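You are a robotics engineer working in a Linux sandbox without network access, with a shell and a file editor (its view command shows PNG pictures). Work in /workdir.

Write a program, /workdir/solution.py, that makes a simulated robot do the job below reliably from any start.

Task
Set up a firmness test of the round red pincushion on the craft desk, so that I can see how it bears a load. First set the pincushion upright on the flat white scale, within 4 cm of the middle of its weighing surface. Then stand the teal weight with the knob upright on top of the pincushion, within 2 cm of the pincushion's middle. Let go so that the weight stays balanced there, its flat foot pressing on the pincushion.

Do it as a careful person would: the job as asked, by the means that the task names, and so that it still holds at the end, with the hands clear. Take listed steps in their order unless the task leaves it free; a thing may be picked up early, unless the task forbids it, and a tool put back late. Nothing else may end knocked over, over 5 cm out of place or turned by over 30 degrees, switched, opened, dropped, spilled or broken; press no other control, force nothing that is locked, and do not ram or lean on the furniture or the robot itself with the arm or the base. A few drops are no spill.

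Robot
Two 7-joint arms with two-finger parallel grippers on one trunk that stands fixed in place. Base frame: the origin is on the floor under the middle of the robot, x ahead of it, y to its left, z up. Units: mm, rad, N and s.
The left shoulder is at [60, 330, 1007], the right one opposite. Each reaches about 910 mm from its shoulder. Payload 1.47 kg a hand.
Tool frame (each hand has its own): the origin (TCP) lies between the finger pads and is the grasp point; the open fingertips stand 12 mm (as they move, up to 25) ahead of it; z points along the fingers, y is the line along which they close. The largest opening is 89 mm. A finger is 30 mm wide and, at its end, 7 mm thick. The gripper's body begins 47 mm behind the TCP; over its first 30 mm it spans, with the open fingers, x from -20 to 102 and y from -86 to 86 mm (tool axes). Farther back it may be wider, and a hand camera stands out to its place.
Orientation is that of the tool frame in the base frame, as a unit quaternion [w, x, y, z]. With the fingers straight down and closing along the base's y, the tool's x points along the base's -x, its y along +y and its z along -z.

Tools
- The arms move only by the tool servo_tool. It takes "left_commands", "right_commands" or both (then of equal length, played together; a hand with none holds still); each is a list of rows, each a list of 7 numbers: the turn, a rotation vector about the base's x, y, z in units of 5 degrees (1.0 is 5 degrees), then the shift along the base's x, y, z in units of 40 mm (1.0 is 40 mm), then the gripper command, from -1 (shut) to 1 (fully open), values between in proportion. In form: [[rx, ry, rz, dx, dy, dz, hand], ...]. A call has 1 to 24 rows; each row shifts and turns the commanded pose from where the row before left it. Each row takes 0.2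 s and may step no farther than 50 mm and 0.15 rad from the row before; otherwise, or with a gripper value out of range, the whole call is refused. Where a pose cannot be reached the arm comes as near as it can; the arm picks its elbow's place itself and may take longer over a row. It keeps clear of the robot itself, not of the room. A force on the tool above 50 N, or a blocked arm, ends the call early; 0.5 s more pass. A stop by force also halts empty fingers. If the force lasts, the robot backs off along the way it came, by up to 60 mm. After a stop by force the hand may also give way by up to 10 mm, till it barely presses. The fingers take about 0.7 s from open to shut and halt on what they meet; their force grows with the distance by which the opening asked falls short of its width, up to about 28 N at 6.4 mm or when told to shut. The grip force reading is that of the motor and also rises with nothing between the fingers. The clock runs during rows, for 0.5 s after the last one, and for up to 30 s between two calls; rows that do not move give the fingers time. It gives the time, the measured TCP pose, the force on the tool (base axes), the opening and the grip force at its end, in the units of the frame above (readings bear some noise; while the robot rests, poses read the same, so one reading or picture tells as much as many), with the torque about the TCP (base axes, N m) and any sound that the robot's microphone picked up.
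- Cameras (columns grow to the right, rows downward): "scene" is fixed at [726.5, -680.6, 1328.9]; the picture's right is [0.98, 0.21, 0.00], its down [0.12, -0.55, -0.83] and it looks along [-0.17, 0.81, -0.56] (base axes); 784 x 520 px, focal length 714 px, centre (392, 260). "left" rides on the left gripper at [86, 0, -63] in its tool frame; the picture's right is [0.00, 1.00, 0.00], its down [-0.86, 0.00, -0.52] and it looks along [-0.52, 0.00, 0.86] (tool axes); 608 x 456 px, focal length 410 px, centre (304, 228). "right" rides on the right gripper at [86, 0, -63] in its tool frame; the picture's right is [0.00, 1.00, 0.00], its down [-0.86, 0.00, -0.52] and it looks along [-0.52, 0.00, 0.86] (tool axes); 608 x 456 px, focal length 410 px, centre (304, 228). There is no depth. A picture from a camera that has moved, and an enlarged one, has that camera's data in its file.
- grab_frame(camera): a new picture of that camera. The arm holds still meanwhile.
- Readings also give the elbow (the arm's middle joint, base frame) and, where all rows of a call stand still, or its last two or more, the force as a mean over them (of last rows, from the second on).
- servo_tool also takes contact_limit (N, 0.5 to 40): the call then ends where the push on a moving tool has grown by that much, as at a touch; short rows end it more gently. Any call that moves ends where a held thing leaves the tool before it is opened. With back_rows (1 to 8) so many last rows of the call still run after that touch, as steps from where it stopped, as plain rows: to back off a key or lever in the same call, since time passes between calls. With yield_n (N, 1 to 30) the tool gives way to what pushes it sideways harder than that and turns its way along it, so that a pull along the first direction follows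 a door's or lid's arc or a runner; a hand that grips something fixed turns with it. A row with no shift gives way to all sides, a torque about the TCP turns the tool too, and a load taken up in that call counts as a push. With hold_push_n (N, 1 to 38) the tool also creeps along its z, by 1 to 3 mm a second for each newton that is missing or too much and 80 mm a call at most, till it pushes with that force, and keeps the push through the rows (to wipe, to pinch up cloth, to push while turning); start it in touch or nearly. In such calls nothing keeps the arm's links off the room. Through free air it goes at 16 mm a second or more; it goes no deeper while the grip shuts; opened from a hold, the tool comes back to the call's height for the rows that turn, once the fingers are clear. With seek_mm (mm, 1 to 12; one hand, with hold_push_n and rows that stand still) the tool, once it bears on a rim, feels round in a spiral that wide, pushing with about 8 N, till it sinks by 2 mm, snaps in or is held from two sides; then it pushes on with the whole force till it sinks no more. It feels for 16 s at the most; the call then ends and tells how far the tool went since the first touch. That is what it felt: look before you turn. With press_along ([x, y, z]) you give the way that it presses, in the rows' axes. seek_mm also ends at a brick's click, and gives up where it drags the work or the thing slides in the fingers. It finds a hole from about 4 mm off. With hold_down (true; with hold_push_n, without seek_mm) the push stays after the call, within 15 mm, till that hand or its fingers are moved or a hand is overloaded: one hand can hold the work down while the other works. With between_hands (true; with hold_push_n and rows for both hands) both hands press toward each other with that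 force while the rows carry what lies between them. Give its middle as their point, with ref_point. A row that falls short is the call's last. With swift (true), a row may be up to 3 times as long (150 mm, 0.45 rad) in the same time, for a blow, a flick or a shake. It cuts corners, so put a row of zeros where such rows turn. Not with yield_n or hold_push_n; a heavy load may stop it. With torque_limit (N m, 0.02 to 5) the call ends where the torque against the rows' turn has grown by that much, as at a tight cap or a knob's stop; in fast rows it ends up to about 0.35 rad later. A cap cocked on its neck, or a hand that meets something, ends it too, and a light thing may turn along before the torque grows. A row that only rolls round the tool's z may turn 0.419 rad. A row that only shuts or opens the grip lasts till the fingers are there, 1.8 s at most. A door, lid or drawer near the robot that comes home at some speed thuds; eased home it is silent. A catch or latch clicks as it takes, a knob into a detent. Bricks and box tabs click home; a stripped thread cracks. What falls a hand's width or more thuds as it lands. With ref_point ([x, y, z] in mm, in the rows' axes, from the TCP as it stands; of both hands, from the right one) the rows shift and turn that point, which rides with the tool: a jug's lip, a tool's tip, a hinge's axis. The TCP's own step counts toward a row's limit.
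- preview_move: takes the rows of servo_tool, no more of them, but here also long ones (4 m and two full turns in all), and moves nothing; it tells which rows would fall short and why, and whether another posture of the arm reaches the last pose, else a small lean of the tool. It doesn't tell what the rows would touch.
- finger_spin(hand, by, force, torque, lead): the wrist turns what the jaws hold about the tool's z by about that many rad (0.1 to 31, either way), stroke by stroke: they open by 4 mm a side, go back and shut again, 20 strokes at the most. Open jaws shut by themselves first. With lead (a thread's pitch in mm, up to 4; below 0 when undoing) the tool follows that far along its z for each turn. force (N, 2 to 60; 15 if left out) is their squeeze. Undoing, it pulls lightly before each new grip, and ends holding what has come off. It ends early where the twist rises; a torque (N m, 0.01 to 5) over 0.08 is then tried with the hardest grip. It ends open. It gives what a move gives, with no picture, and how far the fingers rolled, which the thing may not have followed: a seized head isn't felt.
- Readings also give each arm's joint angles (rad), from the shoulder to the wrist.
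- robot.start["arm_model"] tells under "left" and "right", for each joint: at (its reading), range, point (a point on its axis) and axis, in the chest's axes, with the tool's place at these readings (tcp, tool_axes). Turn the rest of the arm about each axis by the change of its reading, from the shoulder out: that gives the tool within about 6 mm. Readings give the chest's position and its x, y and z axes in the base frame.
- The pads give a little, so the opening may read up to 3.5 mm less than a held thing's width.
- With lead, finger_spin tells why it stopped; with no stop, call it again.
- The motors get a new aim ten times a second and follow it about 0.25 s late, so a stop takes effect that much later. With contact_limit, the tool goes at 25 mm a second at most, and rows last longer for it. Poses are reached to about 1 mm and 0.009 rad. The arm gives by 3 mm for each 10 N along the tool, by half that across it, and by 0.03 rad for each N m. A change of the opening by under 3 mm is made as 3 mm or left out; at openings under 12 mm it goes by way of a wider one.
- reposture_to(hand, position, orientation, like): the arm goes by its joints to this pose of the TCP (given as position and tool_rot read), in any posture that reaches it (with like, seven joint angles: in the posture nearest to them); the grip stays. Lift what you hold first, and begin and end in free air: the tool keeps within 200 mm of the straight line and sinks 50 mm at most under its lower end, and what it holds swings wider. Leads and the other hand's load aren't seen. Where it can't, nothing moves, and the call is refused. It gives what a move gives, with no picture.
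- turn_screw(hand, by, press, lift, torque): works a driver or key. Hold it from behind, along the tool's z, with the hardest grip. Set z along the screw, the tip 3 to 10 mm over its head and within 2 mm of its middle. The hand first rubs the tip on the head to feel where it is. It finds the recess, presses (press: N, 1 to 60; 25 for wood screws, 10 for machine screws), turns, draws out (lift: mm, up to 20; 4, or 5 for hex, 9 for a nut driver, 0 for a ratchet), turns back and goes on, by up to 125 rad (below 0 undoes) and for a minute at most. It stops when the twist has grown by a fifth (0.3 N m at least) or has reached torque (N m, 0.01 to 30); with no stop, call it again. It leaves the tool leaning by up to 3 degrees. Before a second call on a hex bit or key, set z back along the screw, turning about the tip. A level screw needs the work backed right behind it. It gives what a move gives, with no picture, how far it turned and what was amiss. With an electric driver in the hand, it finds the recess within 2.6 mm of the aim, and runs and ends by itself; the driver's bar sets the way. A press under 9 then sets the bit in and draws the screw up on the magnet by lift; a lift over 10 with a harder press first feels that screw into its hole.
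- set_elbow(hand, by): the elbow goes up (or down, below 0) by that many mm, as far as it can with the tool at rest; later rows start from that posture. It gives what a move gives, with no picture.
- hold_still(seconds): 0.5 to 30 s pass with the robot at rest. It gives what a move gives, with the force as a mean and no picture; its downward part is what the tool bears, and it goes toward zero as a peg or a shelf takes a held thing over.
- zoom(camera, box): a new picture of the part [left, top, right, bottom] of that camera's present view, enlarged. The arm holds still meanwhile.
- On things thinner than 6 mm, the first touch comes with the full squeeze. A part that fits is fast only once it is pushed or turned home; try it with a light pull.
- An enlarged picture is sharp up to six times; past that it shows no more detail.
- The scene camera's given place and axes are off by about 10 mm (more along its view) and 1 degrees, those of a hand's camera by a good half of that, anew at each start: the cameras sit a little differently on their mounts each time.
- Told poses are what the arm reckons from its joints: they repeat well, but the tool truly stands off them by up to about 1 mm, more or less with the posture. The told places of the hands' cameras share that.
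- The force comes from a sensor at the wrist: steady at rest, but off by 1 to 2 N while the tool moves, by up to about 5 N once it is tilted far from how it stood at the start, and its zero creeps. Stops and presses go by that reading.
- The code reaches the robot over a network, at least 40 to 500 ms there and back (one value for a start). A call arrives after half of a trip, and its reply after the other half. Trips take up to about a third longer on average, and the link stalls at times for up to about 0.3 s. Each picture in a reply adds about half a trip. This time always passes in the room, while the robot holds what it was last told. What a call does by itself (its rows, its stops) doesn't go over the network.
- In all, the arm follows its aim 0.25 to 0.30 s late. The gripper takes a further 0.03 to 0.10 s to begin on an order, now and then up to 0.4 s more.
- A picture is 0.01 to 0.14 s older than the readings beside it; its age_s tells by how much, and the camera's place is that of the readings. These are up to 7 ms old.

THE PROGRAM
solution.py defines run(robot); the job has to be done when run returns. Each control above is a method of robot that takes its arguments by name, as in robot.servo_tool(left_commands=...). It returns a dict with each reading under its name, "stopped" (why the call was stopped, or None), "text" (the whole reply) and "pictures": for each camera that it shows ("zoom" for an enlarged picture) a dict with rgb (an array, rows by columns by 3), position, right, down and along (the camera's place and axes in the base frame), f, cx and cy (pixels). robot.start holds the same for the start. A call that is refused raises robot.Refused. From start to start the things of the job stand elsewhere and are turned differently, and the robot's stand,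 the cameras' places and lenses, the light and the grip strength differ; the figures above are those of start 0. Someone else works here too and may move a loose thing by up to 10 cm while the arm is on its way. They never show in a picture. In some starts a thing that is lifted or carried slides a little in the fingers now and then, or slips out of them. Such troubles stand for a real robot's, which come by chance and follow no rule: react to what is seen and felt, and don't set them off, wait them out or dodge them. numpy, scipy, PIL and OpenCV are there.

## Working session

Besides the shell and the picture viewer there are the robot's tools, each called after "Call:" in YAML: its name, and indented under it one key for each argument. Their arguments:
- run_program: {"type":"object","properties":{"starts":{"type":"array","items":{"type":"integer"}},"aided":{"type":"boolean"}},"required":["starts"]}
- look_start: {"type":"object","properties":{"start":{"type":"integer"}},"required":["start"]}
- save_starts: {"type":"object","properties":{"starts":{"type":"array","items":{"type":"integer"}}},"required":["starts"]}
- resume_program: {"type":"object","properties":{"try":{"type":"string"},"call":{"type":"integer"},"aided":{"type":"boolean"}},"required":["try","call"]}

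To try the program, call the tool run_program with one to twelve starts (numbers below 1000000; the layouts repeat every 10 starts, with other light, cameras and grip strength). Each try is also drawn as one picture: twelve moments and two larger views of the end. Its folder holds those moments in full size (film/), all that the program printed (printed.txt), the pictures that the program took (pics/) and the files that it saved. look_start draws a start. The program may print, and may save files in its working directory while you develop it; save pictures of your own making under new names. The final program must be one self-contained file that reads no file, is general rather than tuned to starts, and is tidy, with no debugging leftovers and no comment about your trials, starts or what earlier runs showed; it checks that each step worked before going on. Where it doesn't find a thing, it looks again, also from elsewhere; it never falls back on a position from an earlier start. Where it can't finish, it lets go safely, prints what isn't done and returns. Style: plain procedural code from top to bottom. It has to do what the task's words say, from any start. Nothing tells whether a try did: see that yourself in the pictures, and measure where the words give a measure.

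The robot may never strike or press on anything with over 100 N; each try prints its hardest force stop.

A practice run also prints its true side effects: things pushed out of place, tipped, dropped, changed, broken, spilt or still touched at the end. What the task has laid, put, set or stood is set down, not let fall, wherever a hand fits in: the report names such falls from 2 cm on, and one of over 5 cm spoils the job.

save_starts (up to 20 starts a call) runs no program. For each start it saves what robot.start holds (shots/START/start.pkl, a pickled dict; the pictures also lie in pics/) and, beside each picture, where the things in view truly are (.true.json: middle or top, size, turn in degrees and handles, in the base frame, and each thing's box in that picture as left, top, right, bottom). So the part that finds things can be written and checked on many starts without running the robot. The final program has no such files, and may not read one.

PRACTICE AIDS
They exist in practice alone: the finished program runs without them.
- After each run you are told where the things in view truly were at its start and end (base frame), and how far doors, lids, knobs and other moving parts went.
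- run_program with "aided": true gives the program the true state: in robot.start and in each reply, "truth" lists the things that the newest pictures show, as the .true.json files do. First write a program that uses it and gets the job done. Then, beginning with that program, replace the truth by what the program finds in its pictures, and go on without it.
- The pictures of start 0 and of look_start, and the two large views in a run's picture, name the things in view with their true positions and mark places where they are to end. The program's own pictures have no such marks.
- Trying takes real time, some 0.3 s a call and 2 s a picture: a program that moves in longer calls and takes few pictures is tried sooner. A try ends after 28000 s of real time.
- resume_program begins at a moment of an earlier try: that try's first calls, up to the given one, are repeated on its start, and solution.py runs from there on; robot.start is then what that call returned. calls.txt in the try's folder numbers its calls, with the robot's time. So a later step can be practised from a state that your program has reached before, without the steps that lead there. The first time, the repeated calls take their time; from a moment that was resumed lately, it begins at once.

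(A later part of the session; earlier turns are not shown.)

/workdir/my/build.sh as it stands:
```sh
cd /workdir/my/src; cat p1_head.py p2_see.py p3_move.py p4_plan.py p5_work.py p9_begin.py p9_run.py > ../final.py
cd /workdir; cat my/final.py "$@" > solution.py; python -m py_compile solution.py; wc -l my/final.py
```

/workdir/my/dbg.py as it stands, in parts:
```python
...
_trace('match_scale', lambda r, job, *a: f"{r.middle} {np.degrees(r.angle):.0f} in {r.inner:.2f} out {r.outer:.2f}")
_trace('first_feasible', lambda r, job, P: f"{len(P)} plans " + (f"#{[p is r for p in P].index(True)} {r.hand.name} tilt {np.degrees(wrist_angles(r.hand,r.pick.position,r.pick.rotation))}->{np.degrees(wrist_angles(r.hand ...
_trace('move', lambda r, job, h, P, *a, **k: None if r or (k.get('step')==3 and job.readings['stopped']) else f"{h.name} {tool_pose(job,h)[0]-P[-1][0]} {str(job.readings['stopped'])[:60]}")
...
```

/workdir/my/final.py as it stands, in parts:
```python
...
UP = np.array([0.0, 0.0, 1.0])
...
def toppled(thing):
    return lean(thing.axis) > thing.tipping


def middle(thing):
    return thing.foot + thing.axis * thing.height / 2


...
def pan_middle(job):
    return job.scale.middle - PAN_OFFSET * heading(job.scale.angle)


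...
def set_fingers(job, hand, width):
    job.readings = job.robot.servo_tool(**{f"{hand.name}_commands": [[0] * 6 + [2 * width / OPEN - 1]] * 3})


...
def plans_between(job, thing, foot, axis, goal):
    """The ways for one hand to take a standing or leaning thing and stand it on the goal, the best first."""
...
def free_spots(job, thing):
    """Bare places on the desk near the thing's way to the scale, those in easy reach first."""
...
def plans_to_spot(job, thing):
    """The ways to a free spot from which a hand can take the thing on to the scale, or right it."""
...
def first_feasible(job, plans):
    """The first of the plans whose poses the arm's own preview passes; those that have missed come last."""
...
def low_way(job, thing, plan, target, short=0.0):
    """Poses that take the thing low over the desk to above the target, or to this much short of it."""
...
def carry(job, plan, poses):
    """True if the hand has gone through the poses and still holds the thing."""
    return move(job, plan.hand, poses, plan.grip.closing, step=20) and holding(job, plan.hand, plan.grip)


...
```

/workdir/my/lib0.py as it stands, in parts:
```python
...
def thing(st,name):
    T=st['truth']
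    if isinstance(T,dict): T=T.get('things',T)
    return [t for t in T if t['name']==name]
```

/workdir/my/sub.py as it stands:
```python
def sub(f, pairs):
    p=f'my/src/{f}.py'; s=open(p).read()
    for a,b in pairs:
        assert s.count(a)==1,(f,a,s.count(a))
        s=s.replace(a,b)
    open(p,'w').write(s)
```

View /workdir/runs/020_start18/film.png

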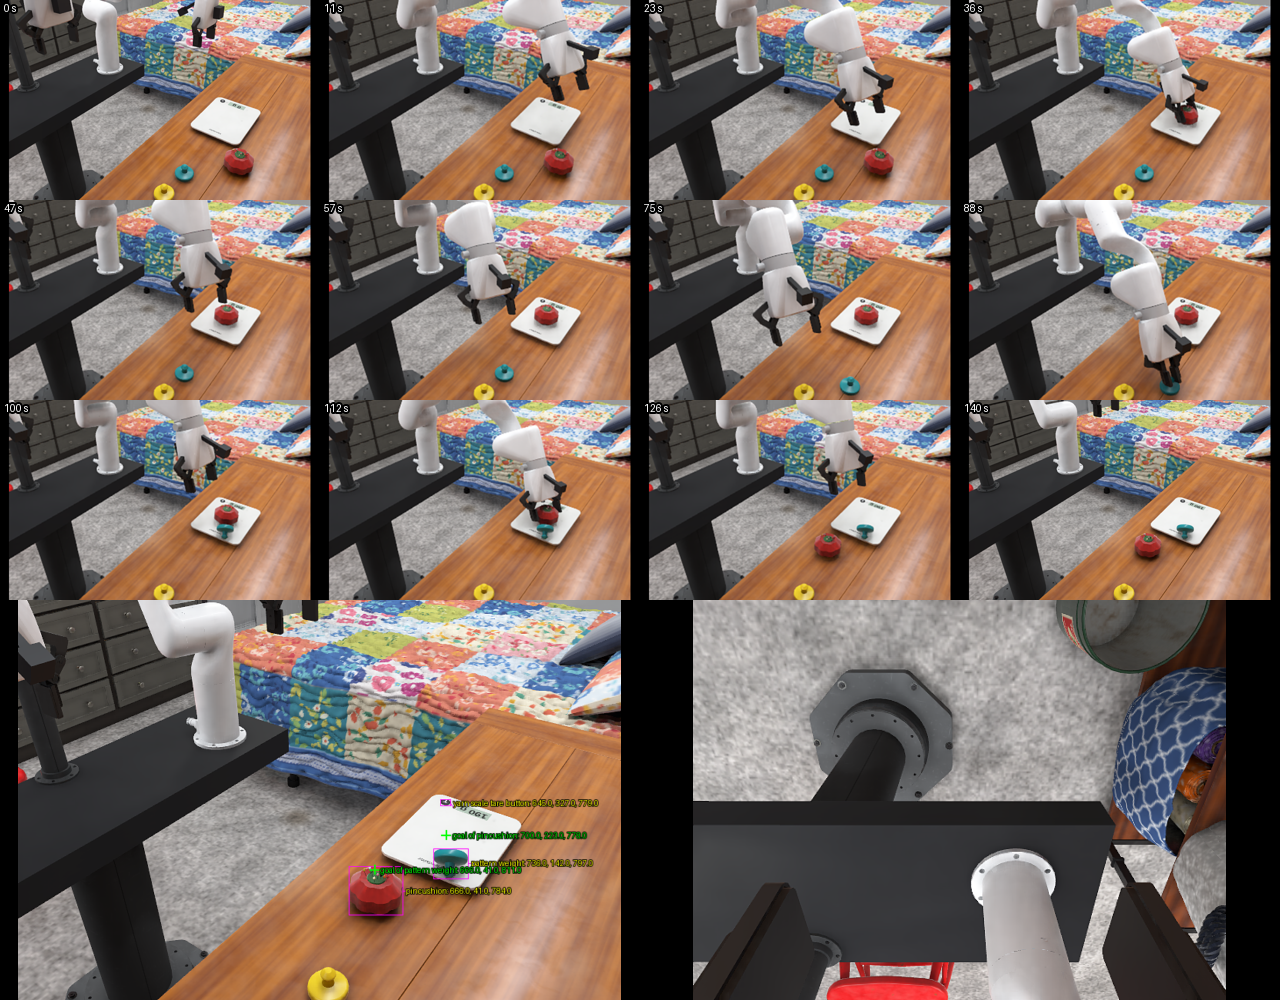

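```bash
cd /workdir && python - <<'E'
import sys; sys.path.insert(0,'my')
from sub import sub
sub('p4_plan',[('''    """The ways to a free spot from which a hand can take the thing on to the scale, or right it."""
    spots = free_spots(job, thing)
    if toppled(thing):
        tries = (planner(job, thing, spot) for planner in (plans_to_right, plans_to_fetch) for spot in spots)
    else:
        onward = pan_middle(job) + UP * (0 if thing is job.cushion else job.cushion.height)
        tries = (plans_between(job, thing, thing.foot, thing.axis, spot) for spot in spots
                 if plans_between(job, thing, spot, UP, onward))
    return next(filter(None, tries), [])
''','''    """Spot by spot, the ways to where a hand can take the thing on to the scale, or right it."""
    spots = free_spots(job, thing)
    if toppled(thing):
        return (planner(job, thing, spot) for planner in (plans_to_right, plans_to_fetch) for spot in spots)
    onward = pan_middle(job) + UP * (0 if thing is job.cushion else job.cushion.height)
    return (plans_between(job, thing, thing.foot, thing.axis, spot) for spot in spots
            if plans_between(job, thing, spot, UP, onward))
'''),('def plans_to_spot(','def plans_to_spots(')])
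sub('p5_work',[('''    plan = plan or first_feasible(job, plans_to_spot(job, thing))
''','''    else:
        plan = next(filter(None, (first_feasible(job, plans) for plans in plans_to_spots(job, thing))), None)
''')])
sub('p1_head',[('pad=(-6.0, 0.0, 16.0)','pad=(-7.0, 0.0, 13.5)'),('ROUNDS = 20','ROUNDS = 30')])
E
sed -i 's/f"{len(P)} plans " + (/len(P) and f"{len(P)} plans " + (/' my/dbg.py
bash my/build.sh my/dbg.py; grep -n "DROP\|^7[0-9] " runs/020_start18/calls.txt | head -12
```

```text
1053 my/final.py
70:70 88.2 s servo_tool
71:71 92.7 s servo_tool
72:72 94.1 s servo_tool
73:73 95.8 s servo_tool
74:74 97.0 s servo_tool
75:75 98.3 s reposture_to
76:76 98.4 s grab_frame
77:77 100.0 s reposture_to
78:78 100.1 s grab_frame
79:79 103.0 s reposture_to
```

Call:
resume_program:
  try: "020_start18"
  call: 74

```text
start 18: the program crashed; ended at 97 s after 0 calls; force stops 0; side effects: weight tipped; weight was dropped, not set down; picture: runs/021_start18/film.png
truly, at the start (base frame, mm): pincushion middle [813.0, 66.0, 784.0], turned 149.0 degrees; yarn scale pan top [700.0, 223.0, 778.0], turned 180.0 degrees; pattern weight middle [707.0, -44.0, 779.0], turned -92.0 degrees; yarn scale tare button middle [645.0, 327.0, 779.0], slid to -0.0 (shut 0.0, open 2.0); yarn scale middle [700.0, 241.0, 769.0], turned 180.0 degrees
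truly, at the end (base frame, mm): pincushion middle [704.0, 222.0, 802.0], turned 158.0 degrees; yarn scale pan top [700.0, 223.0, 778.0], turned 180.0 degrees; pattern weight middle [736.0, 142.0, 797.0], turned 141.0 degrees; yarn scale middle [700.0, 241.0, 769.0], turned 180.0 degrees; yarn scale tare button middle [645.0, 327.0, 779.0], slid to -0.0 (shut 0.0, open 2.0); pattern weight middle [700.0, -129.0, 779.0], turned 0.0 degrees
truly, parts that move: yarn scale tare button slides from 0 (shut) to 2 (open) mm: -0 at the start, -0 to -0 on the way, -0 at the end
Traceback (most recent call last):
  File "solution.py", line 1089, in run
    try: _run(L)
         ~~~~^^^
  File "solution.py", line 1034, in run
    job = make_job(robot)
  File "solution.py", line 1020, in make_job
    hands=[make_hand(robot.start, "left", 1), make_hand(robot.start, "right", -1)],
           ~~~~~~~~~^^^^^^^^^^^^^^^^^^^^^^^^
  File "solution.py", line 1004, in make_hand
    model, picture = start["arm_model"][name], start["pictures"][name]
                                               ~~~~~~~~~~~~~~~~~^^^^^^
KeyError: 'left'
```

```bash
cd /workdir && cat > my/res.py <<'E'


_run2 = run
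class _Res:
    def __init__(s, r):
        s.r = r; s.Refused = r.Refused; pics = {}
        for c in ('left', 'right', 'scene'):
            o = r.grab_frame(camera=c); pics[c] = o['pictures'][c]
        s.start = {**r.start, **o, 'pictures': pics}
    def __getattr__(s, n): return getattr(s.r, n)
def run(robot): _run2(_Res(robot))
E
bash my/build.sh my/dbg.py my/res.py
```

```text
1053 my/final.py
```

Call:
resume_program:
  try: "020_start18"
  call: 74

```text
start 18: the program ran to its end; ended at 1136 s after 865 calls; force stops 0; side effects: weight tipped; picture: runs/022_start18/film.png
truly, at the start (base frame, mm): pincushion middle [813.0, 66.0, 784.0], turned 149.0 degrees; yarn scale pan top [700.0, 223.0, 778.0], turned 180.0 degrees; pattern weight middle [707.0, -44.0, 779.0], turned -92.0 degrees; yarn scale tare button middle [645.0, 327.0, 779.0], slid to -0.0 (shut 0.0, open 2.0); yarn scale middle [700.0, 241.0, 769.0], turned 180.0 degrees
truly, at the end (base frame, mm): pincushion middle [707.0, 220.0, 802.0], turned 156.0 degrees; pattern weight middle [741.0, 109.0, 779.0], turned 52.0 degrees; yarn scale tare button middle [645.0, 327.0, 779.0], slid to -0.0 (shut 0.0, open 2.0)
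truly, parts that move: yarn scale tare button slides from 0 (shut) to 2 (open) mm: -0 at the start, -0 to -0 on the way, -0 at the end
The teal weight could not be set down there; putting it back.
The teal weight could not be set down there; putting it back.
The teal weight could not be set down there; putting it back.
The teal weight could not be set down there; putting it back.
The teal weight could not be set down there; putting it back.
The teal weight could not be set down there; putting it back.
The teal weight could not be set down there; putting it back.
The teal weight could not be set down there; putting it back.
The teal weight could not be set down there; putting it back.
The teal weight could not be set down there; putting it back.
The teal weight could not be set down there; putting it back.
The teal weight could not be set down there; putting it back.
The teal weight could not be set down there; putting it back.
The teal weight could not be set down there; putting it back.
The teal weight could not be set down there; putting it back.
The teal weight could not be set down there; putting it back.
The pincushion could not be set down there; putting it back.
The pincushion could not be set down there; putting it back.
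The pincushion could not be set down there; putting it back.
The pincushion could not be set down there; putting it back.
The pincushion could not be set down there; putting it back.
The pincushion could not be set down there; putting it back.
The pincushion could not be set down there; putting it back.
The pincushion could not be set down there; putting it back.
The pincushion could not be set down there; putting it back.
The pincushion could not be set down there; putting it back.
The pincushion could not be set down there; putting it back.
The pincushion could not be set down there; putting it back.
The pincushion could not be set down there; putting it back.
Not done: the pincushion is not known to stand on the scale, and the teal weight is not known to stand on the pincushion: too many tries went wrong.
```

```bash
cd /workdir && grep -v swing runs/022_start18/trace.txt | cut -c1-190 | head -45; echo ...; grep -v swing runs/022_start18/trace.txt | cut -c1-190 | tail -22
```

```text
[97s #0] match_scale [715. 210. 792.] -90 in 0.57 out 0.96
[108s #8] locate_in_pair red True [704. 222. 776.] lean 0 dir 0
[110s #10] match_scale [705. 235. 794.] -90 in 0.63 out 0.89
[117s #17] locate_in_pair teal True [730. 155. 805.] lean 126 dir -64
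[117s #18] first_feasible 1 plans none
[117s #19] first_feasible 1 plans none
[117s #20] first_feasible 1 plans none
[117s #21] first_feasible 1 plans none
[117s #22] first_feasible 1 plans none
[117s #23] first_feasible 1 plans none
[117s #24] first_feasible 1 plans none
[117s #25] first_feasible 1 plans none
[117s #26] first_feasible 1 plans none
[117s #27] first_feasible 1 plans none
[117s #28] first_feasible 1 plans none
[117s #29] first_feasible 1 plans none
[117s #30] first_feasible 1 plans none
[117s #31] first_feasible 1 plans none
[117s #32] first_feasible 1 plans none
[117s #33] first_feasible 6 plans #0 left tilt [-65.  -0.   0.]->[-27.  -0.   0.] left 126 merit 24 75 to [654.  34. 812.]
REFUSED reposture_to it found no way there; nothing moved
[126s #38] relocate teal 2.4 [728. 157. 805.]
[131s #40] pick_up True w 50.0 f 20.7
[137s #42] set_down False [0.4, -0.1, -11.1]
[143s #44] set_down True [0.4, 0.5, -0.3]
[155s #53] locate_in_pair red True [704. 221. 777.] lean 0 dir 0
[155s #53] locate_in_pair teal True [730. 155. 805.] lean 127 dir -63
[158s #55] match_scale [705. 240. 794.] 90 in 0.62 out 0.91
[158s #56] first_feasible 1 plans none
[158s #57] first_feasible 1 plans none
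[158s #58] first_feasible 1 plans none
[158s #59] first_feasible 1 plans none
[158s #60] first_feasible 1 plans none
[158s #61] first_feasible 1 plans none
[158s #62] first_feasible 1 plans none
[158s #63] first_feasible 1 plans none
[158s #64] first_feasible 1 plans none
[158s #65] first_feasible 1 plans none
[158s #66] first_feasible 1 plans none
[158s #67] first_feasible 1 plans none
[158s #68] first_feasible 1 plans none
[158s #69] first_feasible 1 plans none
[158s #70] first_feasible 1 plans none
[158s #71] first_feasible 6 plans #0 left tilt [-65.  -0.   0.]->[-27.  -0.   0.] left 127 merit 27 75 to [654.  33. 812.]
REFUSED reposture_to it found no way there; nothing moved
...
[1031s #778] set_down True [0.6, -0.7, 0.8]
[1040s #787] locate_in_pair red True [707. 220. 776.] lean 0 dir 0
[1043s #789] match_scale [705. 240. 794.] 90 in 0.66 out 0.91
[1043s #790] first_feasible 2 plans #0 left tilt [-10.  -0.   0.]->[-10.  -0.   0.] left 0 merit 42 75 to [705. 222. 828.]
[1048s #794] relocate red 1.5 [706. 221. 777.]
[1054s #796] pick_up True w 59.6 f 9.2
[1060s #801] set_down False [0.4, -0.5, -11.5]
[1065s #803] set_down True [0.1, 0.3, 1.7]
[1076s #812] locate_in_pair red True [707. 221. 777.] lean 0 dir 0
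[1077s #814] match_scale [705. 240. 794.] 90 in 0.67 out 0.91
[1077s #815] first_feasible 2 plans #0 left tilt [-10.  -0.   0.]->[-10.  -0.   0.] left 0 merit 43 75 to [705. 222. 828.]
[1082s #819] relocate red 1.6 [705. 221. 777.]
[1087s #821] pick_up True w 59.6 f 9.1
[1092s #825] set_down False [0.0, -0.4, -12.1]
[1097s #827] set_down True [0.1, -0.6, 2.0]
[1106s #836] locate_in_pair red True [707. 220. 777.] lean 0 dir 0
[1108s #838] match_scale [705. 240. 794.] 90 in 0.66 out 0.91
[1108s #839] first_feasible 2 plans #0 left tilt [-10.  -0.   0.]->[-10.  -0.   0.] left 0 merit 44 75 to [705. 222. 828.]
[1114s #843] relocate red 1.4 [705. 220. 777.]
[1118s #845] pick_up True w 59.6 f 8.6
[1124s #849] set_down False [0.1, -0.3, -13.0]
[1128s #851] set_down True [0.4, -0.5, 0.4]
```

View /workdir/runs/022_start18/film.png

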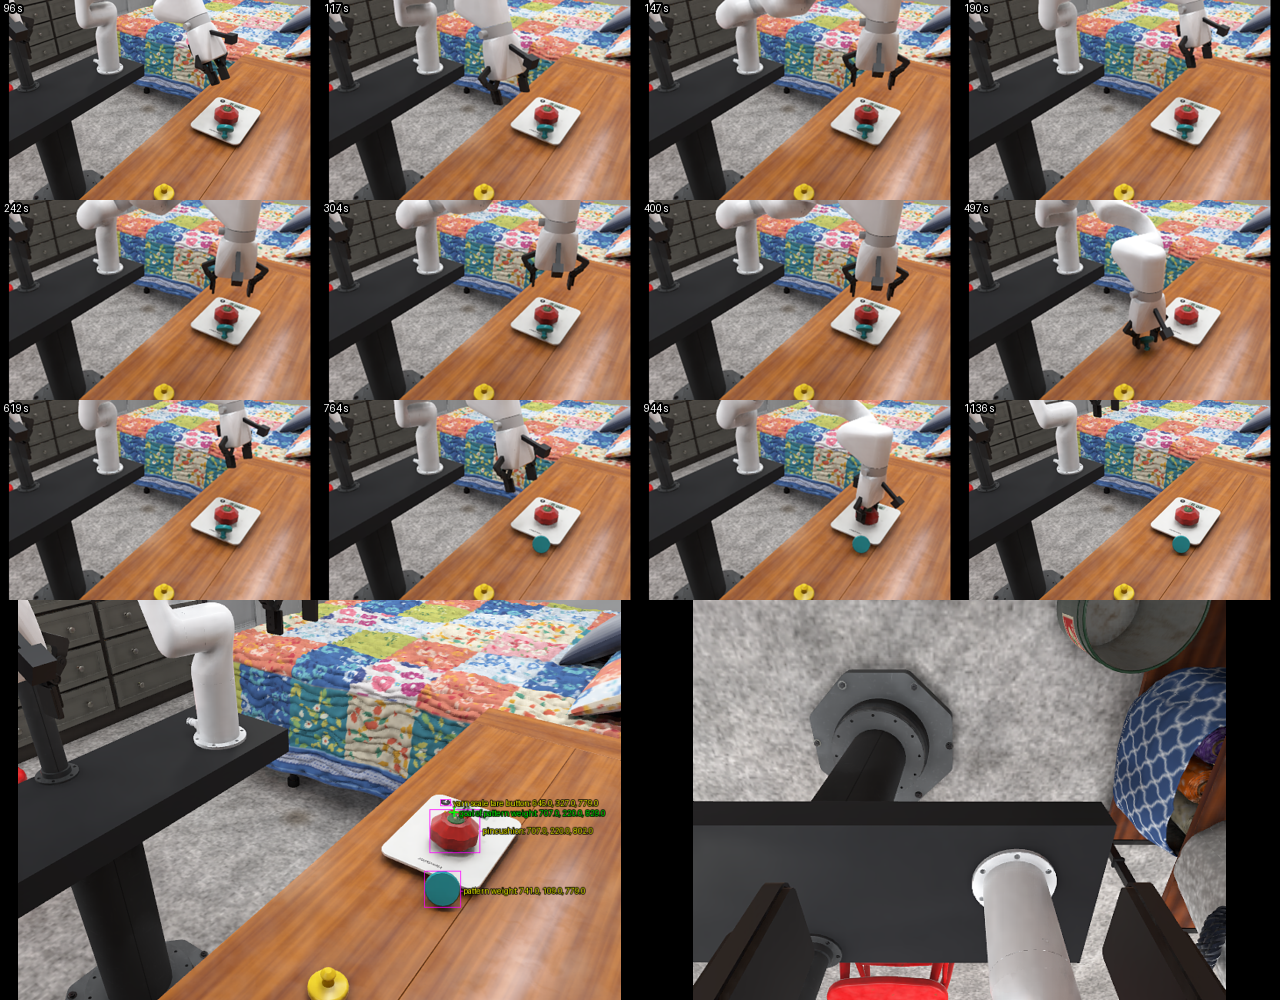

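```bash
cd /workdir && cat >> my/res.py <<'E'
_survey = survey
def survey(job):
    _survey(job); job.desk = 759.0
    if job.scale: job.scale.middle[2] = 777.0
ROUNDS = 8
E
bash my/build.sh my/dbg.py my/res.py
```

```text
1053 my/final.py
```

Call:
resume_program:
  try: "020_start18"
  call: 74

```text
start 18: the program ran to its end; ended at 214 s after 99 calls; force stops 0; side effects: none; picture: runs/023_start18/film.png
truly, at the start (base frame, mm): pincushion middle [813.0, 66.0, 784.0], turned 149.0 degrees; yarn scale pan top [700.0, 223.0, 778.0], turned 180.0 degrees; pattern weight middle [707.0, -44.0, 779.0], turned -92.0 degrees; yarn scale tare button middle [645.0, 327.0, 779.0], slid to -0.0 (shut 0.0, open 2.0); yarn scale middle [700.0, 241.0, 769.0], turned 180.0 degrees
truly, at the end (base frame, mm): pincushion middle [704.0, 222.0, 802.0], turned 158.0 degrees; yarn scale pan top [700.0, 223.0, 778.0], turned 180.0 degrees; pattern weight middle [704.0, 221.0, 845.0], turned 26.0 degrees; yarn scale tare button middle [645.0, 327.0, 779.0], slid to -0.0 (shut 0.0, open 2.0)
truly, parts that move: yarn scale tare button slides from 0 (shut) to 2 (open) mm: -0 at the start, -0 to -0 on the way, -0 at the end
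Done: the pincushion stands on the scale, and the teal weight on the pincushion.
```

```bash
cd /workdir && cat > my/drop.py <<'E'


_deliver = deliver
_drops = []
def deliver(job, thing, plan):
    rng = np.random.default_rng(int(abs(job.robot.start['left_position'][0]) * 10) + len(_drops))
    if plan.final and len(_drops) < (1 if thing is job.cushion else 3):
        short = rng.uniform(30, 48) if thing is job.weight else rng.uniform(85, 135)
        if carry(job, plan, low_way(job, thing, plan, plan.place, short=short)):
            _drops.append(short); print(f'DROP {thing.colour} {short:.0f}'); set_fingers(job, plan.hand, plan.grip.opening)
        return False
    return _deliver(job, thing, plan)
E
bash my/build.sh my/dbg.py my/drop.py
```

```text
1053 my/final.py
```

Call:
run_program:
  starts: [20,21,22,23,24,25,26,27,28,29]

```text
start 20: the program ran to its end; ended at 271 s after 173 calls; force stops 0; side effects: none; picture: runs/024_start20/film.png
truly, at the start (base frame, mm): pincushion middle [852.0, -33.0, 784.0], turned -71.0 degrees; yarn scale pan top [700.0, 115.0, 778.0], turned 180.0 degrees; pattern weight middle [618.0, -213.0, 779.0], turned 168.0 degrees; yarn scale tare button middle [645.0, 219.0, 779.0], slid to -0.0 (shut 0.0, open 2.0); yarn scale middle [700.0, 133.0, 769.0], turned 180.0 degrees; pattern weight middle [700.0, -237.0, 779.0], turned 0.0 degrees
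truly, at the end (base frame, mm): pincushion middle [696.0, 117.0, 802.0], turned -78.0 degrees; pattern weight middle [697.0, 117.0, 845.0], turned -150.0 degrees; yarn scale tare button middle [645.0, 219.0, 779.0], slid to -0.0 (shut 0.0, open 2.0)
truly, parts that move: yarn scale tare button slides from 0 (shut) to 2 (open) mm: -0 at the start, -0 to -0 on the way, -0 at the end
The pincushion is no longer where it was; looking again.
DROP red 122
The pincushion slipped out of the hand; looking for it.
DROP teal 39
The teal weight slipped out of the hand; looking for it.
DROP teal 43
The teal weight slipped out of the hand; looking for it.
Done: the pincushion stands on the scale, and the teal weight on the pincushion.

start 21: the program ran to its end; ended at 262 s after 160 calls; force stops 0; side effects: none; picture: runs/024_start21/film.png
truly, at the start (base frame, mm): pincushion middle [867.0, -17.0, 784.0], turned 11.0 degrees; yarn scale pan top [700.0, 295.0, 778.0], turned 180.0 degrees; pattern weight middle [633.0, 153.0, 779.0], turned -106.0 degrees; yarn scale tare button middle [645.0, 399.0, 779.0], slid to -0.0 (shut 0.0, open 2.0); pattern weight middle [700.0, -57.0, 779.0], turned 0.0 degrees; yarn scale middle [700.0, 313.0, 769.0], turned 180.0 degrees
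truly, at the end (base frame, mm): pincushion middle [704.0, 297.0, 802.0], turned 19.0 degrees; yarn scale pan top [700.0, 295.0, 778.0], turned -180.0 degrees; pattern weight middle [704.0, 297.0, 845.0], turned 64.0 degrees; yarn scale tare button middle [645.0, 399.0, 779.0], slid to -0.0 (shut 0.0, open 2.0)
truly, parts that move: yarn scale tare button slides from 0 (shut) to 2 (open) mm: -0 at the start, -0 to -0 on the way, -0 at the end
DROP red 113
The pincushion slipped out of the hand; looking for it.
DROP teal 39
The teal weight slipped out of the hand; looking for it.
The teal weight slipped out of the hand; looking for it.
DROP teal 42
The teal weight slipped out of the hand; looking for it.
Done: the pincushion stands on the scale, and the teal weight on the pincushion.

start 22: the program crashed; ended at 55 s after 37 calls; force stops 0; side effects: tomato cushion is still touched; picture: runs/024_start22/film.png
truly, at the start (base frame, mm): pincushion middle [868.0, -145.0, 784.0], turned -10.0 degrees; yarn scale pan top [630.0, 132.0, 778.0], turned -180.0 degrees; pattern weight middle [601.0, -18.0, 779.0], turned -166.0 degrees; yarn scale tare button middle [575.0, 236.0, 779.0], slid to -0.0 (shut 0.0, open 2.0); pattern weight middle [630.0, -220.0, 779.0], turned 0.0 degrees; yarn scale middle [630.0, 150.0, 769.0], turned -180.0 degrees
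truly, at the end (base frame, mm): pincushion middle [926.0, -153.0, 784.0], turned -10.0 degrees; yarn scale pan top [630.0, 132.0, 778.0], turned -180.0 degrees; pattern weight middle [601.0, -18.0, 779.0], turned -166.0 degrees; pin pillow middle [1065.0, -300.0, 791.0]; pincushion stand middle [1075.0, 0.0, 794.0], turned 0.0 degrees; pattern weight middle [630.0, -220.0, 779.0], turned 0.0 degrees; yarn scale tare button middle [575.0, 236.0, 779.0], slid to -0.0 (shut 0.0, open 2.0); yarn scale middle [630.0, 150.0, 769.0], turned -180.0 degrees
truly, parts that move: yarn scale tare button slides from 0 (shut) to 2 (open) mm: -0 at the start, -0 to -0 on the way, -0 at the end
The pincushion is no longer where it was; looking again.
Traceback (most recent call last):
  File "solution.py", line 1089, in run
    try: _run(L)
         ~~~~^^^
  File "solution.py", line 1039, in run
    problem = work(job)
  File "solution.py", line 998, in work
    if not ((not in_way and bring(job, cushion)) or (near and bring(job, weight, True))):
                            ~~~~~^^^^^^^^^^^^^^
  File "solution.py", line 967, in bring
    carry_out(job, thing, plan)
    ~~~~~~~~~^^^^^^^^^^^^^^^^^^
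  File "solution.py", line 939, in carry_out
    if not deliver(job, thing, plan):
           ~~~~~~~^^^^^^^^^^^^^^^^^^
  File "solution.py", line 1098, in deliver
    if plan.final and len(_drops) < (1 if thing is job.cushion else 3):
       ^^^^^^^^^^
AttributeError: 'types.SimpleNamespace' object has no attribute 'final'

start 23: the program crashed; ended at 56 s after 37 calls; force stops 0; side effects: tomato cushion is still touched; picture: runs/024_start23/film.png
truly, at the start (base frame, mm): pincushion middle [805.0, -59.0, 784.0], turned 144.0 degrees; yarn scale pan top [700.0, 136.0, 778.0], turned -180.0 degrees; pattern weight middle [678.0, -306.0, 779.0], turned 64.0 degrees; yarn scale tare button middle [645.0, 240.0, 779.0], slid to -0.0 (shut 0.0, open 2.0); yarn scale middle [700.0, 154.0, 769.0], turned -180.0 degrees; pattern weight middle [700.0, -216.0, 779.0], turned 0.0 degrees
truly, at the end (base frame, mm): pincushion middle [905.0, -51.0, 784.0], turned 144.0 degrees; yarn scale pan top [700.0, 136.0, 778.0], turned -180.0 degrees; pattern weight middle [678.0, -306.0, 779.0], turned 64.0 degrees; pincushion stand middle [1075.0, -50.0, 794.0], turned 0.0 degrees; pattern weight middle [700.0, -216.0, 779.0], turned 0.0 degrees; yarn scale middle [700.0, 154.0, 769.0], turned -180.0 degrees; yarn scale tare button middle [645.0, 240.0, 779.0], slid to -0.0 (shut 0.0, open 2.0)
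truly, parts that move: yarn scale tare button slides from 0 (shut) to 2 (open) mm: -0 at the start, -0 to -0 on the way, -0 at the end
The pincushion is no longer where it was; looking again.
Traceback (most recent call last):
  File "solution.py", line 1089, in run
    try: _run(L)
         ~~~~^^^
  File "solution.py", line 1039, in run
    problem = work(job)
  File "solution.py", line 998, in work
    if not ((not in_way and bring(job, cushion)) or (near and bring(job, weight, True))):
                            ~~~~~^^^^^^^^^^^^^^
  File "solution.py", line 967, in bring
    carry_out(job, thing, plan)
    ~~~~~~~~~^^^^^^^^^^^^^^^^^^
  File "solution.py", line 939, in carry_out
    if not deliver(job, thing, plan):
           ~~~~~~~^^^^^^^^^^^^^^^^^^
  File "solution.py", line 1098, in deliver
    if plan.final and len(_drops) < (1 if thing is job.cushion else 3):
       ^^^^^^^^^^
AttributeError: 'types.SimpleNamespace' object has no attribute 'final'

start 24: the program ran to its end; ended at 299 s after 170 calls; force stops 0; side effects: none; picture: runs/024_start24/film.png
truly, at the start (base frame, mm): pincushion middle [556.0, 737.0, 784.0], turned -38.0 degrees; yarn scale pan top [452.0, 638.0, 778.0], turned -135.0 degrees; pattern weight middle [501.0, 325.0, 779.0], turned 146.0 degrees; yarn scale middle [439.0, 651.0, 769.0], turned -135.0 degrees; yarn scale tare button middle [340.0, 673.0, 779.0], slid to -0.0 (shut 0.0, open 2.0); pattern weight middle [701.0, 389.0, 779.0], turned 45.0 degrees
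truly, at the end (base frame, mm): pincushion middle [454.0, 642.0, 802.0], turned -36.0 degrees; pattern weight middle [455.0, 642.0, 845.0], turned -157.0 degrees
truly, parts that move: yarn scale tare button slides from 0 (shut) to 2 (open) mm: -0 at the start, -0 to -0 on the way, -0 at the end; pin tin lid turns from 0 (shut) to 105 (open) degrees: -0 at the start, -0 to -0 on the way, -0 at the end
The pincushion is no longer where it was; looking again.
DROP red 102
The pincushion slipped out of the hand; looking for it.
DROP teal 41
The teal weight slipped out of the hand; looking for it.
DROP teal 44
The teal weight slipped out of the hand; looking for it.
Done: the pincushion stands on the scale, and the teal weight on the pincushion.

start 25: the program ran to its end; ended at 350 s after 257 calls; force stops 0; side effects: none; picture: runs/024_start25/film.png
truly, at the start (base frame, mm): pincushion middle [805.0, -96.0, 784.0], turned 111.0 degrees; yarn scale pan top [844.0, 82.0, 778.0], turned -180.0 degrees; pattern weight middle [667.0, -269.0, 779.0], turned -148.0 degrees; yarn scale tare button middle [789.0, 186.0, 779.0], slid to -0.0 (shut 0.0, open 2.0)
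truly, at the end (base frame, mm): pincushion middle [847.0, 83.0, 802.0], turned 117.0 degrees; pattern weight middle [847.0, 82.0, 845.0], turned 28.0 degrees
truly, parts that move: yarn scale tare button slides from 0 (shut) to 2 (open) mm: -0 at the start, -0 to -0 on the way, -0 at the end; pin tin lid turns from 0 (shut) to 105 (open) degrees: -0 at the start, -0 to -0 on the way, -0 at the end
DROP red 110
The pincushion slipped out of the hand; looking for it.
DROP teal 43
The teal weight slipped out of the hand; looking for it.
DROP teal 46
The teal weight slipped out of the hand; looking for it.
Done: the pincushion stands on the scale, and the teal weight on the pincushion.

start 26: the program ran to its end; ended at 310 s after 197 calls; force stops 0; side effects: none; picture: runs/024_start26/film.png
truly, at the start (base frame, mm): pincushion middle [841.0, -79.0, 784.0], turned 115.0 degrees; yarn scale pan top [824.0, 132.0, 778.0], turned 180.0 degrees; pattern weight middle [770.0, -298.0, 779.0], turned 138.0 degrees; pattern weight middle [824.0, -220.0, 779.0], turned 0.0 degrees; yarn scale tare button middle [769.0, 236.0, 779.0], slid to -0.0 (shut 0.0, open 2.0); yarn scale middle [824.0, 150.0, 769.0], turned 180.0 degrees
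truly, at the end (base frame, mm): pincushion middle [827.0, 131.0, 802.0], turned 146.0 degrees; yarn scale pan top [824.0, 132.0, 778.0], turned -180.0 degrees; pattern weight middle [828.0, 131.0, 845.0], turned 118.0 degrees
truly, parts that move: yarn scale tare button slides from 0 (shut) to 2 (open) mm: -0 at the start, -0 to -0 on the way, -0 at the end
DROP red 86
The pincushion slipped out of the hand; looking for it.
DROP teal 40
The teal weight slipped out of the hand; looking for it.
DROP teal 45
The teal weight slipped out of the hand; looking for it.
The teal weight slipped out of the hand; looking for it.
Done: the pincushion stands on the scale, and the teal weight on the pincushion.

start 27: the program ran to its end; ended at 269 s after 176 calls; force stops 0; side effects: none; picture: runs/024_start27/film.png
truly, at the start (base frame, mm): pincushion middle [764.0, -108.0, 784.0], turned 48.0 degrees; yarn scale pan top [750.0, 54.0, 778.0], turned -180.0 degrees; pattern weight middle [667.0, -200.0, 779.0], turned 163.0 degrees; yarn scale tare button middle [695.0, 158.0, 779.0], slid to -0.0 (shut 0.0, open 2.0)
truly, at the end (base frame, mm): pincushion middle [746.0, 56.0, 802.0], turned 46.0 degrees; yarn scale pan top [750.0, 54.0, 778.0], turned 180.0 degrees; pattern weight middle [747.0, 57.0, 845.0], turned 136.0 degrees
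truly, parts that move: yarn scale tare button slides from 0 (shut) to 2 (open) mm: -0 at the start, -0 to -0 on the way, -0 at the end
DROP red 121
The pincushion slipped out of the hand; looking for it.
DROP teal 48
The teal weight slipped out of the hand; looking for it.
DROP teal 33
The teal weight slipped out of the hand; looking for it.
Done: the pincushion stands on the scale, and the teal weight on the pincushion.

start 28: the program ran to its end; ended at 184 s after 146 calls; force stops 0; side effects: none; picture: runs/024_start28/film.png
truly, at the start (base frame, mm): pincushion middle [813.0, 66.0, 784.0], turned 149.0 degrees; yarn scale pan top [700.0, 223.0, 778.0], turned 180.0 degrees; pattern weight middle [707.0, -44.0, 779.0], turned -92.0 degrees; yarn scale tare button middle [645.0, 327.0, 779.0], slid to -0.0 (shut 0.0, open 2.0); yarn scale middle [700.0, 241.0, 769.0], turned 180.0 degrees
truly, at the end (base frame, mm): pincushion middle [707.0, 222.0, 802.0], turned 156.0 degrees; pattern weight middle [709.0, 222.0, 845.0], turned -76.0 degrees; yarn scale tare button middle [645.0, 327.0, 779.0], slid to -0.0 (shut 0.0, open 2.0)
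truly, parts that move: yarn scale tare button slides from 0 (shut) to 2 (open) mm: -0 at the start, -0 to -0 on the way, -0 at the end; pin tin lid turns from 0 (shut) to 105 (open) degrees: -0 at the start, -0 to -0 on the way, -0 at the end
The pincushion is no longer where it was; looking again.
The pincushion slipped out of the hand; looking for it.
DROP red 91
The pincushion slipped out of the hand; looking for it.
DROP teal 30
The teal weight slipped out of the hand; looking for it.
DROP teal 43
The teal weight slipped out of the hand; looking for it.
Done: the pincushion stands on the scale, and the teal weight on the pincushion.

start 29: the program ran to its end; ended at 171 s after 114 calls; force stops 0; side effects: none; picture: runs/024_start29/film.png
truly, at the start (base frame, mm): pincushion middle [898.0, -147.0, 784.0], turned 146.0 degrees; yarn scale pan top [748.0, 82.0, 778.0], turned 180.0 degrees; pattern weight middle [732.0, -356.0, 779.0], turned 171.0 degrees; yarn scale tare button middle [693.0, 186.0, 779.0], slid to -0.0 (shut 0.0, open 2.0); pattern weight middle [748.0, -270.0, 779.0], turned 0.0 degrees; yarn scale middle [748.0, 100.0, 769.0], turned 180.0 degrees
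truly, at the end (base frame, mm): pincushion middle [753.0, 81.0, 802.0], turned 169.0 degrees; pattern weight middle [754.0, 80.0, 845.0], turned -162.0 degrees
truly, parts that move: yarn scale tare button slides from 0 (shut) to 2 (open) mm: -0 at the start, -0 to -0 on the way, -0 at the end; pin tin lid turns from 0 (shut) to 105 (open) degrees: -0 at the start, -0 to -0 on the way, -0 at the end; bus tin lid turns from 0 (shut) to 105 (open) degrees: -0 at the start, -0 to -0 on the way, -0 at the end
DROP red 94
The pincushion slipped out of the hand; looking for it.
DROP teal 32
The teal weight slipped out of the hand; looking for it.
DROP teal 45
The teal weight slipped out of the hand; looking for it.
Done: the pincushion stands on the scale, and the teal weight on the pincushion.
```

```bash
cd /workdir && grep -n "plans.append(Record(hand=hand, grip=PINCH_GRIP" -B8 -A3 my/src/p4_plan.py; grep -n "\.final\|\.tilt" my/final.py; for s in 22 23; do grep -v swing runs/024_start$s/trace.txt | cut -c1-170; done; python -m pyflakes my/final.py 2>&1 | head; awk 'length>120' my/final.py | wc -l
```

```text
131-    for hand in job.hands:
132-        outward = heading(bearing(thing.foot - hand.shoulder))
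133-        rotation = tool_axes(bearing(outward), LONGEST_TILT)
134-        poses = [grip_pose(job, hand, thing, thing.foot - back * outward, UP, rotation, PINCH_GRIP)
135-                 for back in range(PINCH_SHORT + SLIDE + 1)]
136-        for short in range(PINCH_SHORT + 1):
137-            way = list(takewhile(bool, poses[short:short + SLIDE + 1]))
138-            if len(way) > 20:
139:                plans.append(Record(hand=hand, grip=PINCH_GRIP, pick=way[0], place=way[-1], merit=-short))
140-    return ranked(plans)
141-
142-
922:    if plan.final:
930:        place = place_pose(job, hand, thing, plan.pick, goal_of(job, thing), plan.tilt)
961:        plan.final = True
[0s #0] match_scale [650. 165. 788.] -87 in 0.89 out 0.41
[17s #9] locate_in_pair red True [ 866. -145.  757.] lean 0 dir 0
[20s #12] match_scale [630. 150. 775.] -90 in 0.93 out 0.52
[20s #13] first_feasible 7 plans #0 right tilt [13. 40.  0.]->[39. 40.  0.] left 0 merit 75 75 to [630. 132. 809.]
[27s #18] relocate red 57.1 [ 922. -155.  757.]
[27s #18] pick_up False w 88.7 f 0.0
[35s #27] locate_in_pair red True [ 922. -154.  757.] lean 0 dir 0
[39s #30] match_scale [630. 150. 775.] 90 in 0.93 out 0.48
[39s #31] first_feasible 25 plans #0 right tilt [12. 58. -0.]->[12. 58. -0.] left 0 merit 72 75 to [ 828. -174.  795.]
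[50s #35] relocate red 1.7 [ 924. -155.  758.]
[55s #37] pick_up True w 55.7 f 14.4
[0s #0] match_scale [700. 135. 797.] -90 in 0.90 out 0.94
[17s #9] locate_in_pair red True [804. -58. 758.] lean 0 dir 0
[21s #12] match_scale [695. 155. 776.] -90 in 0.93 out 0.88
[21s #13] first_feasible 15 plans #0 right tilt [20. 30.  0.]->[36. 30.  0.] left 0 merit 75 75 to [695. 137. 810.]
[28s #18] relocate red 59.8 [864. -55. 758.]
[28s #18] pick_up False w 88.8 f 0.1
[38s #27] locate_in_pair red True [903. -51. 759.] lean 0 dir 0
[41s #30] match_scale [700. 150. 776.] 90 in 0.92 out 0.88
[41s #31] first_feasible 31 plans #0 right tilt [18. 58. -0.]->[18. 58. -0.] left 0 merit 65 75 to [812. -81. 797.]
[51s #35] relocate red 0.5 [903. -51. 759.]
[56s #37] pick_up True w 56.4 f 13.5
python3.13: No module named pyflakes
0
```

```bash
cd /workdir && grep -v swing runs/024_start25/trace.txt | grep -v "plans none" | cut -c1-170 | sed -n 1,80p; grep -h "pick_up True w [12]" runs/024_*/trace.txt | sed 's/.*True //' | tr '\n' '|'
```

```text
[0s #0] match_scale [825.  90. 797.] -90 in 0.94 out 0.90
[16s #9] locate_in_pair red True [805. -98. 758.] lean 0 dir 0
[22s #13] match_scale [845. 100. 776.] -90 in 0.92 out 0.90
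[22s #14] first_feasible 5 plans #0 left tilt [-30.  55.   0.]->[-18.  55.   0.] left 0 merit 66 75 to [845.  82. 810.]
[27s #18] relocate red 0.8 [805. -97. 759.]
[31s #20] pick_up True w 59.2 f 9.0
[45s #30] locate_in_pair red True [825. -25. 771.] lean 20 dir -91
[50s #33] match_scale [845. 100. 776.] 90 in 0.89 out 0.88
[50s #34] first_feasible 4 plans #0 left tilt [-48.  48.  28.]->[-18.  60.   0.] left 0 merit 71 75 to [845.  82. 810.]
[55s #38] relocate red 1.6 [825. -24. 772.]
[60s #40] pick_up True w 58.3 f 8.0
[67s #44] set_down True [0.7, -0.1, 3.2]
[75s #51] locate_in_pair red True [848.  80. 774.] lean 0 dir 0
[77s #53] match_scale [845. 100. 776.] 90 in 0.75 out 0.92
[85s #60] locate_in_pair teal True [ 666. -271.  760.] lean 0 dir 0
[87s #62] first_feasible 8 plans #0 left tilt [-45.  50.  -0.]->[-18.  50.   0.] left 0 merit 75 75 to [842.  82. 868.]
[92s #66] relocate teal 2.0 [ 668. -270.  760.]
[97s #68] pick_up True w 19.1 f 22.9
[110s #76] locate_in_pair red True [848.  80. 773.] lean 0 dir 0
[110s #76] locate_in_pair teal False [829.  42. 843.] lean 0 dir 0
[111s #78] match_scale [845. 100. 776.] 90 in 0.77 out 0.89
[119s #85] locate_in_pair teal True [765. -55. 786.] lean 127 dir 85
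[125s #89] first_feasible 42 plans #0 right tilt [71. 30.  0.]->[23. 30.  0.] left 127 merit 67 75 to [663. -75. 793.]
[130s #93] relocate teal 1.1 [765. -55. 786.]
[135s #95] pick_up True w 53.2 f 23.1
[140s #97] set_down True [-0.4, -0.2, 2.4]
[151s #106] locate_in_pair red True [847.  81. 775.] lean 0 dir 0
[152s #108] match_scale [845. 100. 776.] 90 in 0.75 out 0.93
[156s #113] locate_in_pair teal True [665. -78. 788.] lean 126 dir 36
[160s #116] first_feasible 1 plans #0 right tilt [36. -5.  0.]->[23. 65. -0.] left 56 merit 73 75 to [658. -81. 787.]
[167s #120] relocate teal 2.6 [663. -77. 787.]
[171s #122] pick_up True w 50.4 f 23.2
[177s #124] set_down True [0.3, -0.1, 0.2]
[189s #132] locate_in_pair red True [847.  80. 774.] lean 0 dir 0
[190s #134] match_scale [845. 100. 776.] 90 in 0.76 out 0.92
[197s #139] locate_in_pair teal True [659. -83. 760.] lean 0 dir 0
[197s #140] first_feasible 10 plans #0 left tilt [-35.  40.  -0.]->[-18.  40.   0.] left 0 merit 75 75 to [844.  81. 868.]
[203s #144] relocate teal 0.4 [659. -83. 760.]
[207s #146] pick_up True w 20.0 f 22.9
[218s #154] locate_in_pair red True [848.  81. 774.] lean 0 dir 0
[218s #154] locate_in_pair teal False [812.  50. 842.] lean 0 dir 0
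[220s #156] match_scale [845. 100. 776.] 90 in 0.76 out 0.88
[225s #163] locate_in_pair teal True [722.   4. 786.] lean 126 dir 35
[230s #166] first_feasible 73 plans #0 right tilt [27. 50. -0.]->[31. 50.  0.] left 126 merit 75 75 to [636.  21. 789.]
[236s #170] relocate teal 1.0 [722.   4. 787.]
[240s #172] pick_up True w 51.9 f 22.9
[244s #174] set_down True [0.9, 0.6, 3.4]
[255s #182] locate_in_pair red True [848.  82. 773.] lean 0 dir 0
[257s #184] match_scale [845. 100. 776.] 90 in 0.76 out 0.91
[263s #189] locate_in_pair teal True [643.  24. 786.] lean 126 dir 38
[263s #190] first_feasible 7 plans #0 left tilt [ 38. -15.  -0.]->[-28.  65.   0.] left 46 merit 64 75 to [635.  28. 785.]
REFUSED reposture_to it found no way there; nothing moved
[270s #194] move left [-13. -10.  28.] None
[270s #194] pick_up False w 88.9 f 0.0
[274s #198] move left [-14.  -6. -66.] None
[280s #204] locate_in_pair red True [848.  82. 777.] lean 0 dir 0
[282s #206] match_scale [845. 100. 776.] 90 in 0.75 out 0.92
[288s #211] locate_in_pair teal True [643.  24. 786.] lean 126 dir 37
[288s #212] first_feasible 7 plans #1 left tilt [37. -5. -0.]->[-28.  65.  -0.] left 56 merit 64 75 to [636.  27. 787.]
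[294s #217] relocate teal 3.5 [639.  23. 787.]
[298s #219] pick_up True w 50.4 f 22.9
[306s #221] set_down True [0.5, -0.5, -1.2]
[315s #228] locate_in_pair red True [848.  81. 775.] lean 0 dir 0
[317s #230] match_scale [845. 100. 776.] 90 in 0.77 out 0.90
[321s #235] locate_in_pair teal True [633.  27. 759.] lean 0 dir 0
[321s #236] first_feasible 10 plans #0 left tilt [-28.  40.   0.]->[-18.  40.   0.] left 0 merit 75 75 to [845.  82. 870.]
[326s #240] relocate teal 1.5 [634.  27. 760.]
[330s #242] pick_up True w 20.0 f 23.0
[333s #244] relocate red 1.2 [847.  82. 775.]
[337s #246] set_down True [1.0, -0.2, 3.4]
[344s #253] locate_in_pair red True [849.  83. 774.] lean 0 dir 0
[344s #253] locate_in_pair teal True [849.  83. 822.] lean 0 dir 0
[347s #255] match_scale [845. 100. 776.] 90 in 0.76 out 0.91
w 19.8 f 24.2|w 19.8 f 24.2|w 20.1 f 24.2|w 20.1 f 27.6|w 19.2 f 27.8|w 19.5 f 27.7|w 19.6 f 27.8|w 19.1 f 28.2|w 19.1 f 28.0|w 19.1 f 22.9|w 20.0 f 22.9|w 20.0 f 23.0|w 20.1 f 27.5|w 19.1 f 28.2|w 20.1 f 27.2|w 20.1 f 28.0|w 18.5 f 24.4|w 19.1 f 24.0|w 18.5 f 23.7|w 18.8 f 27.9|w 18.8 f 27.8|w 18.5 f 27.9|w 19.5 f 28.3|w 20.1 f 27.2|w 20.1 f 28.4|
```

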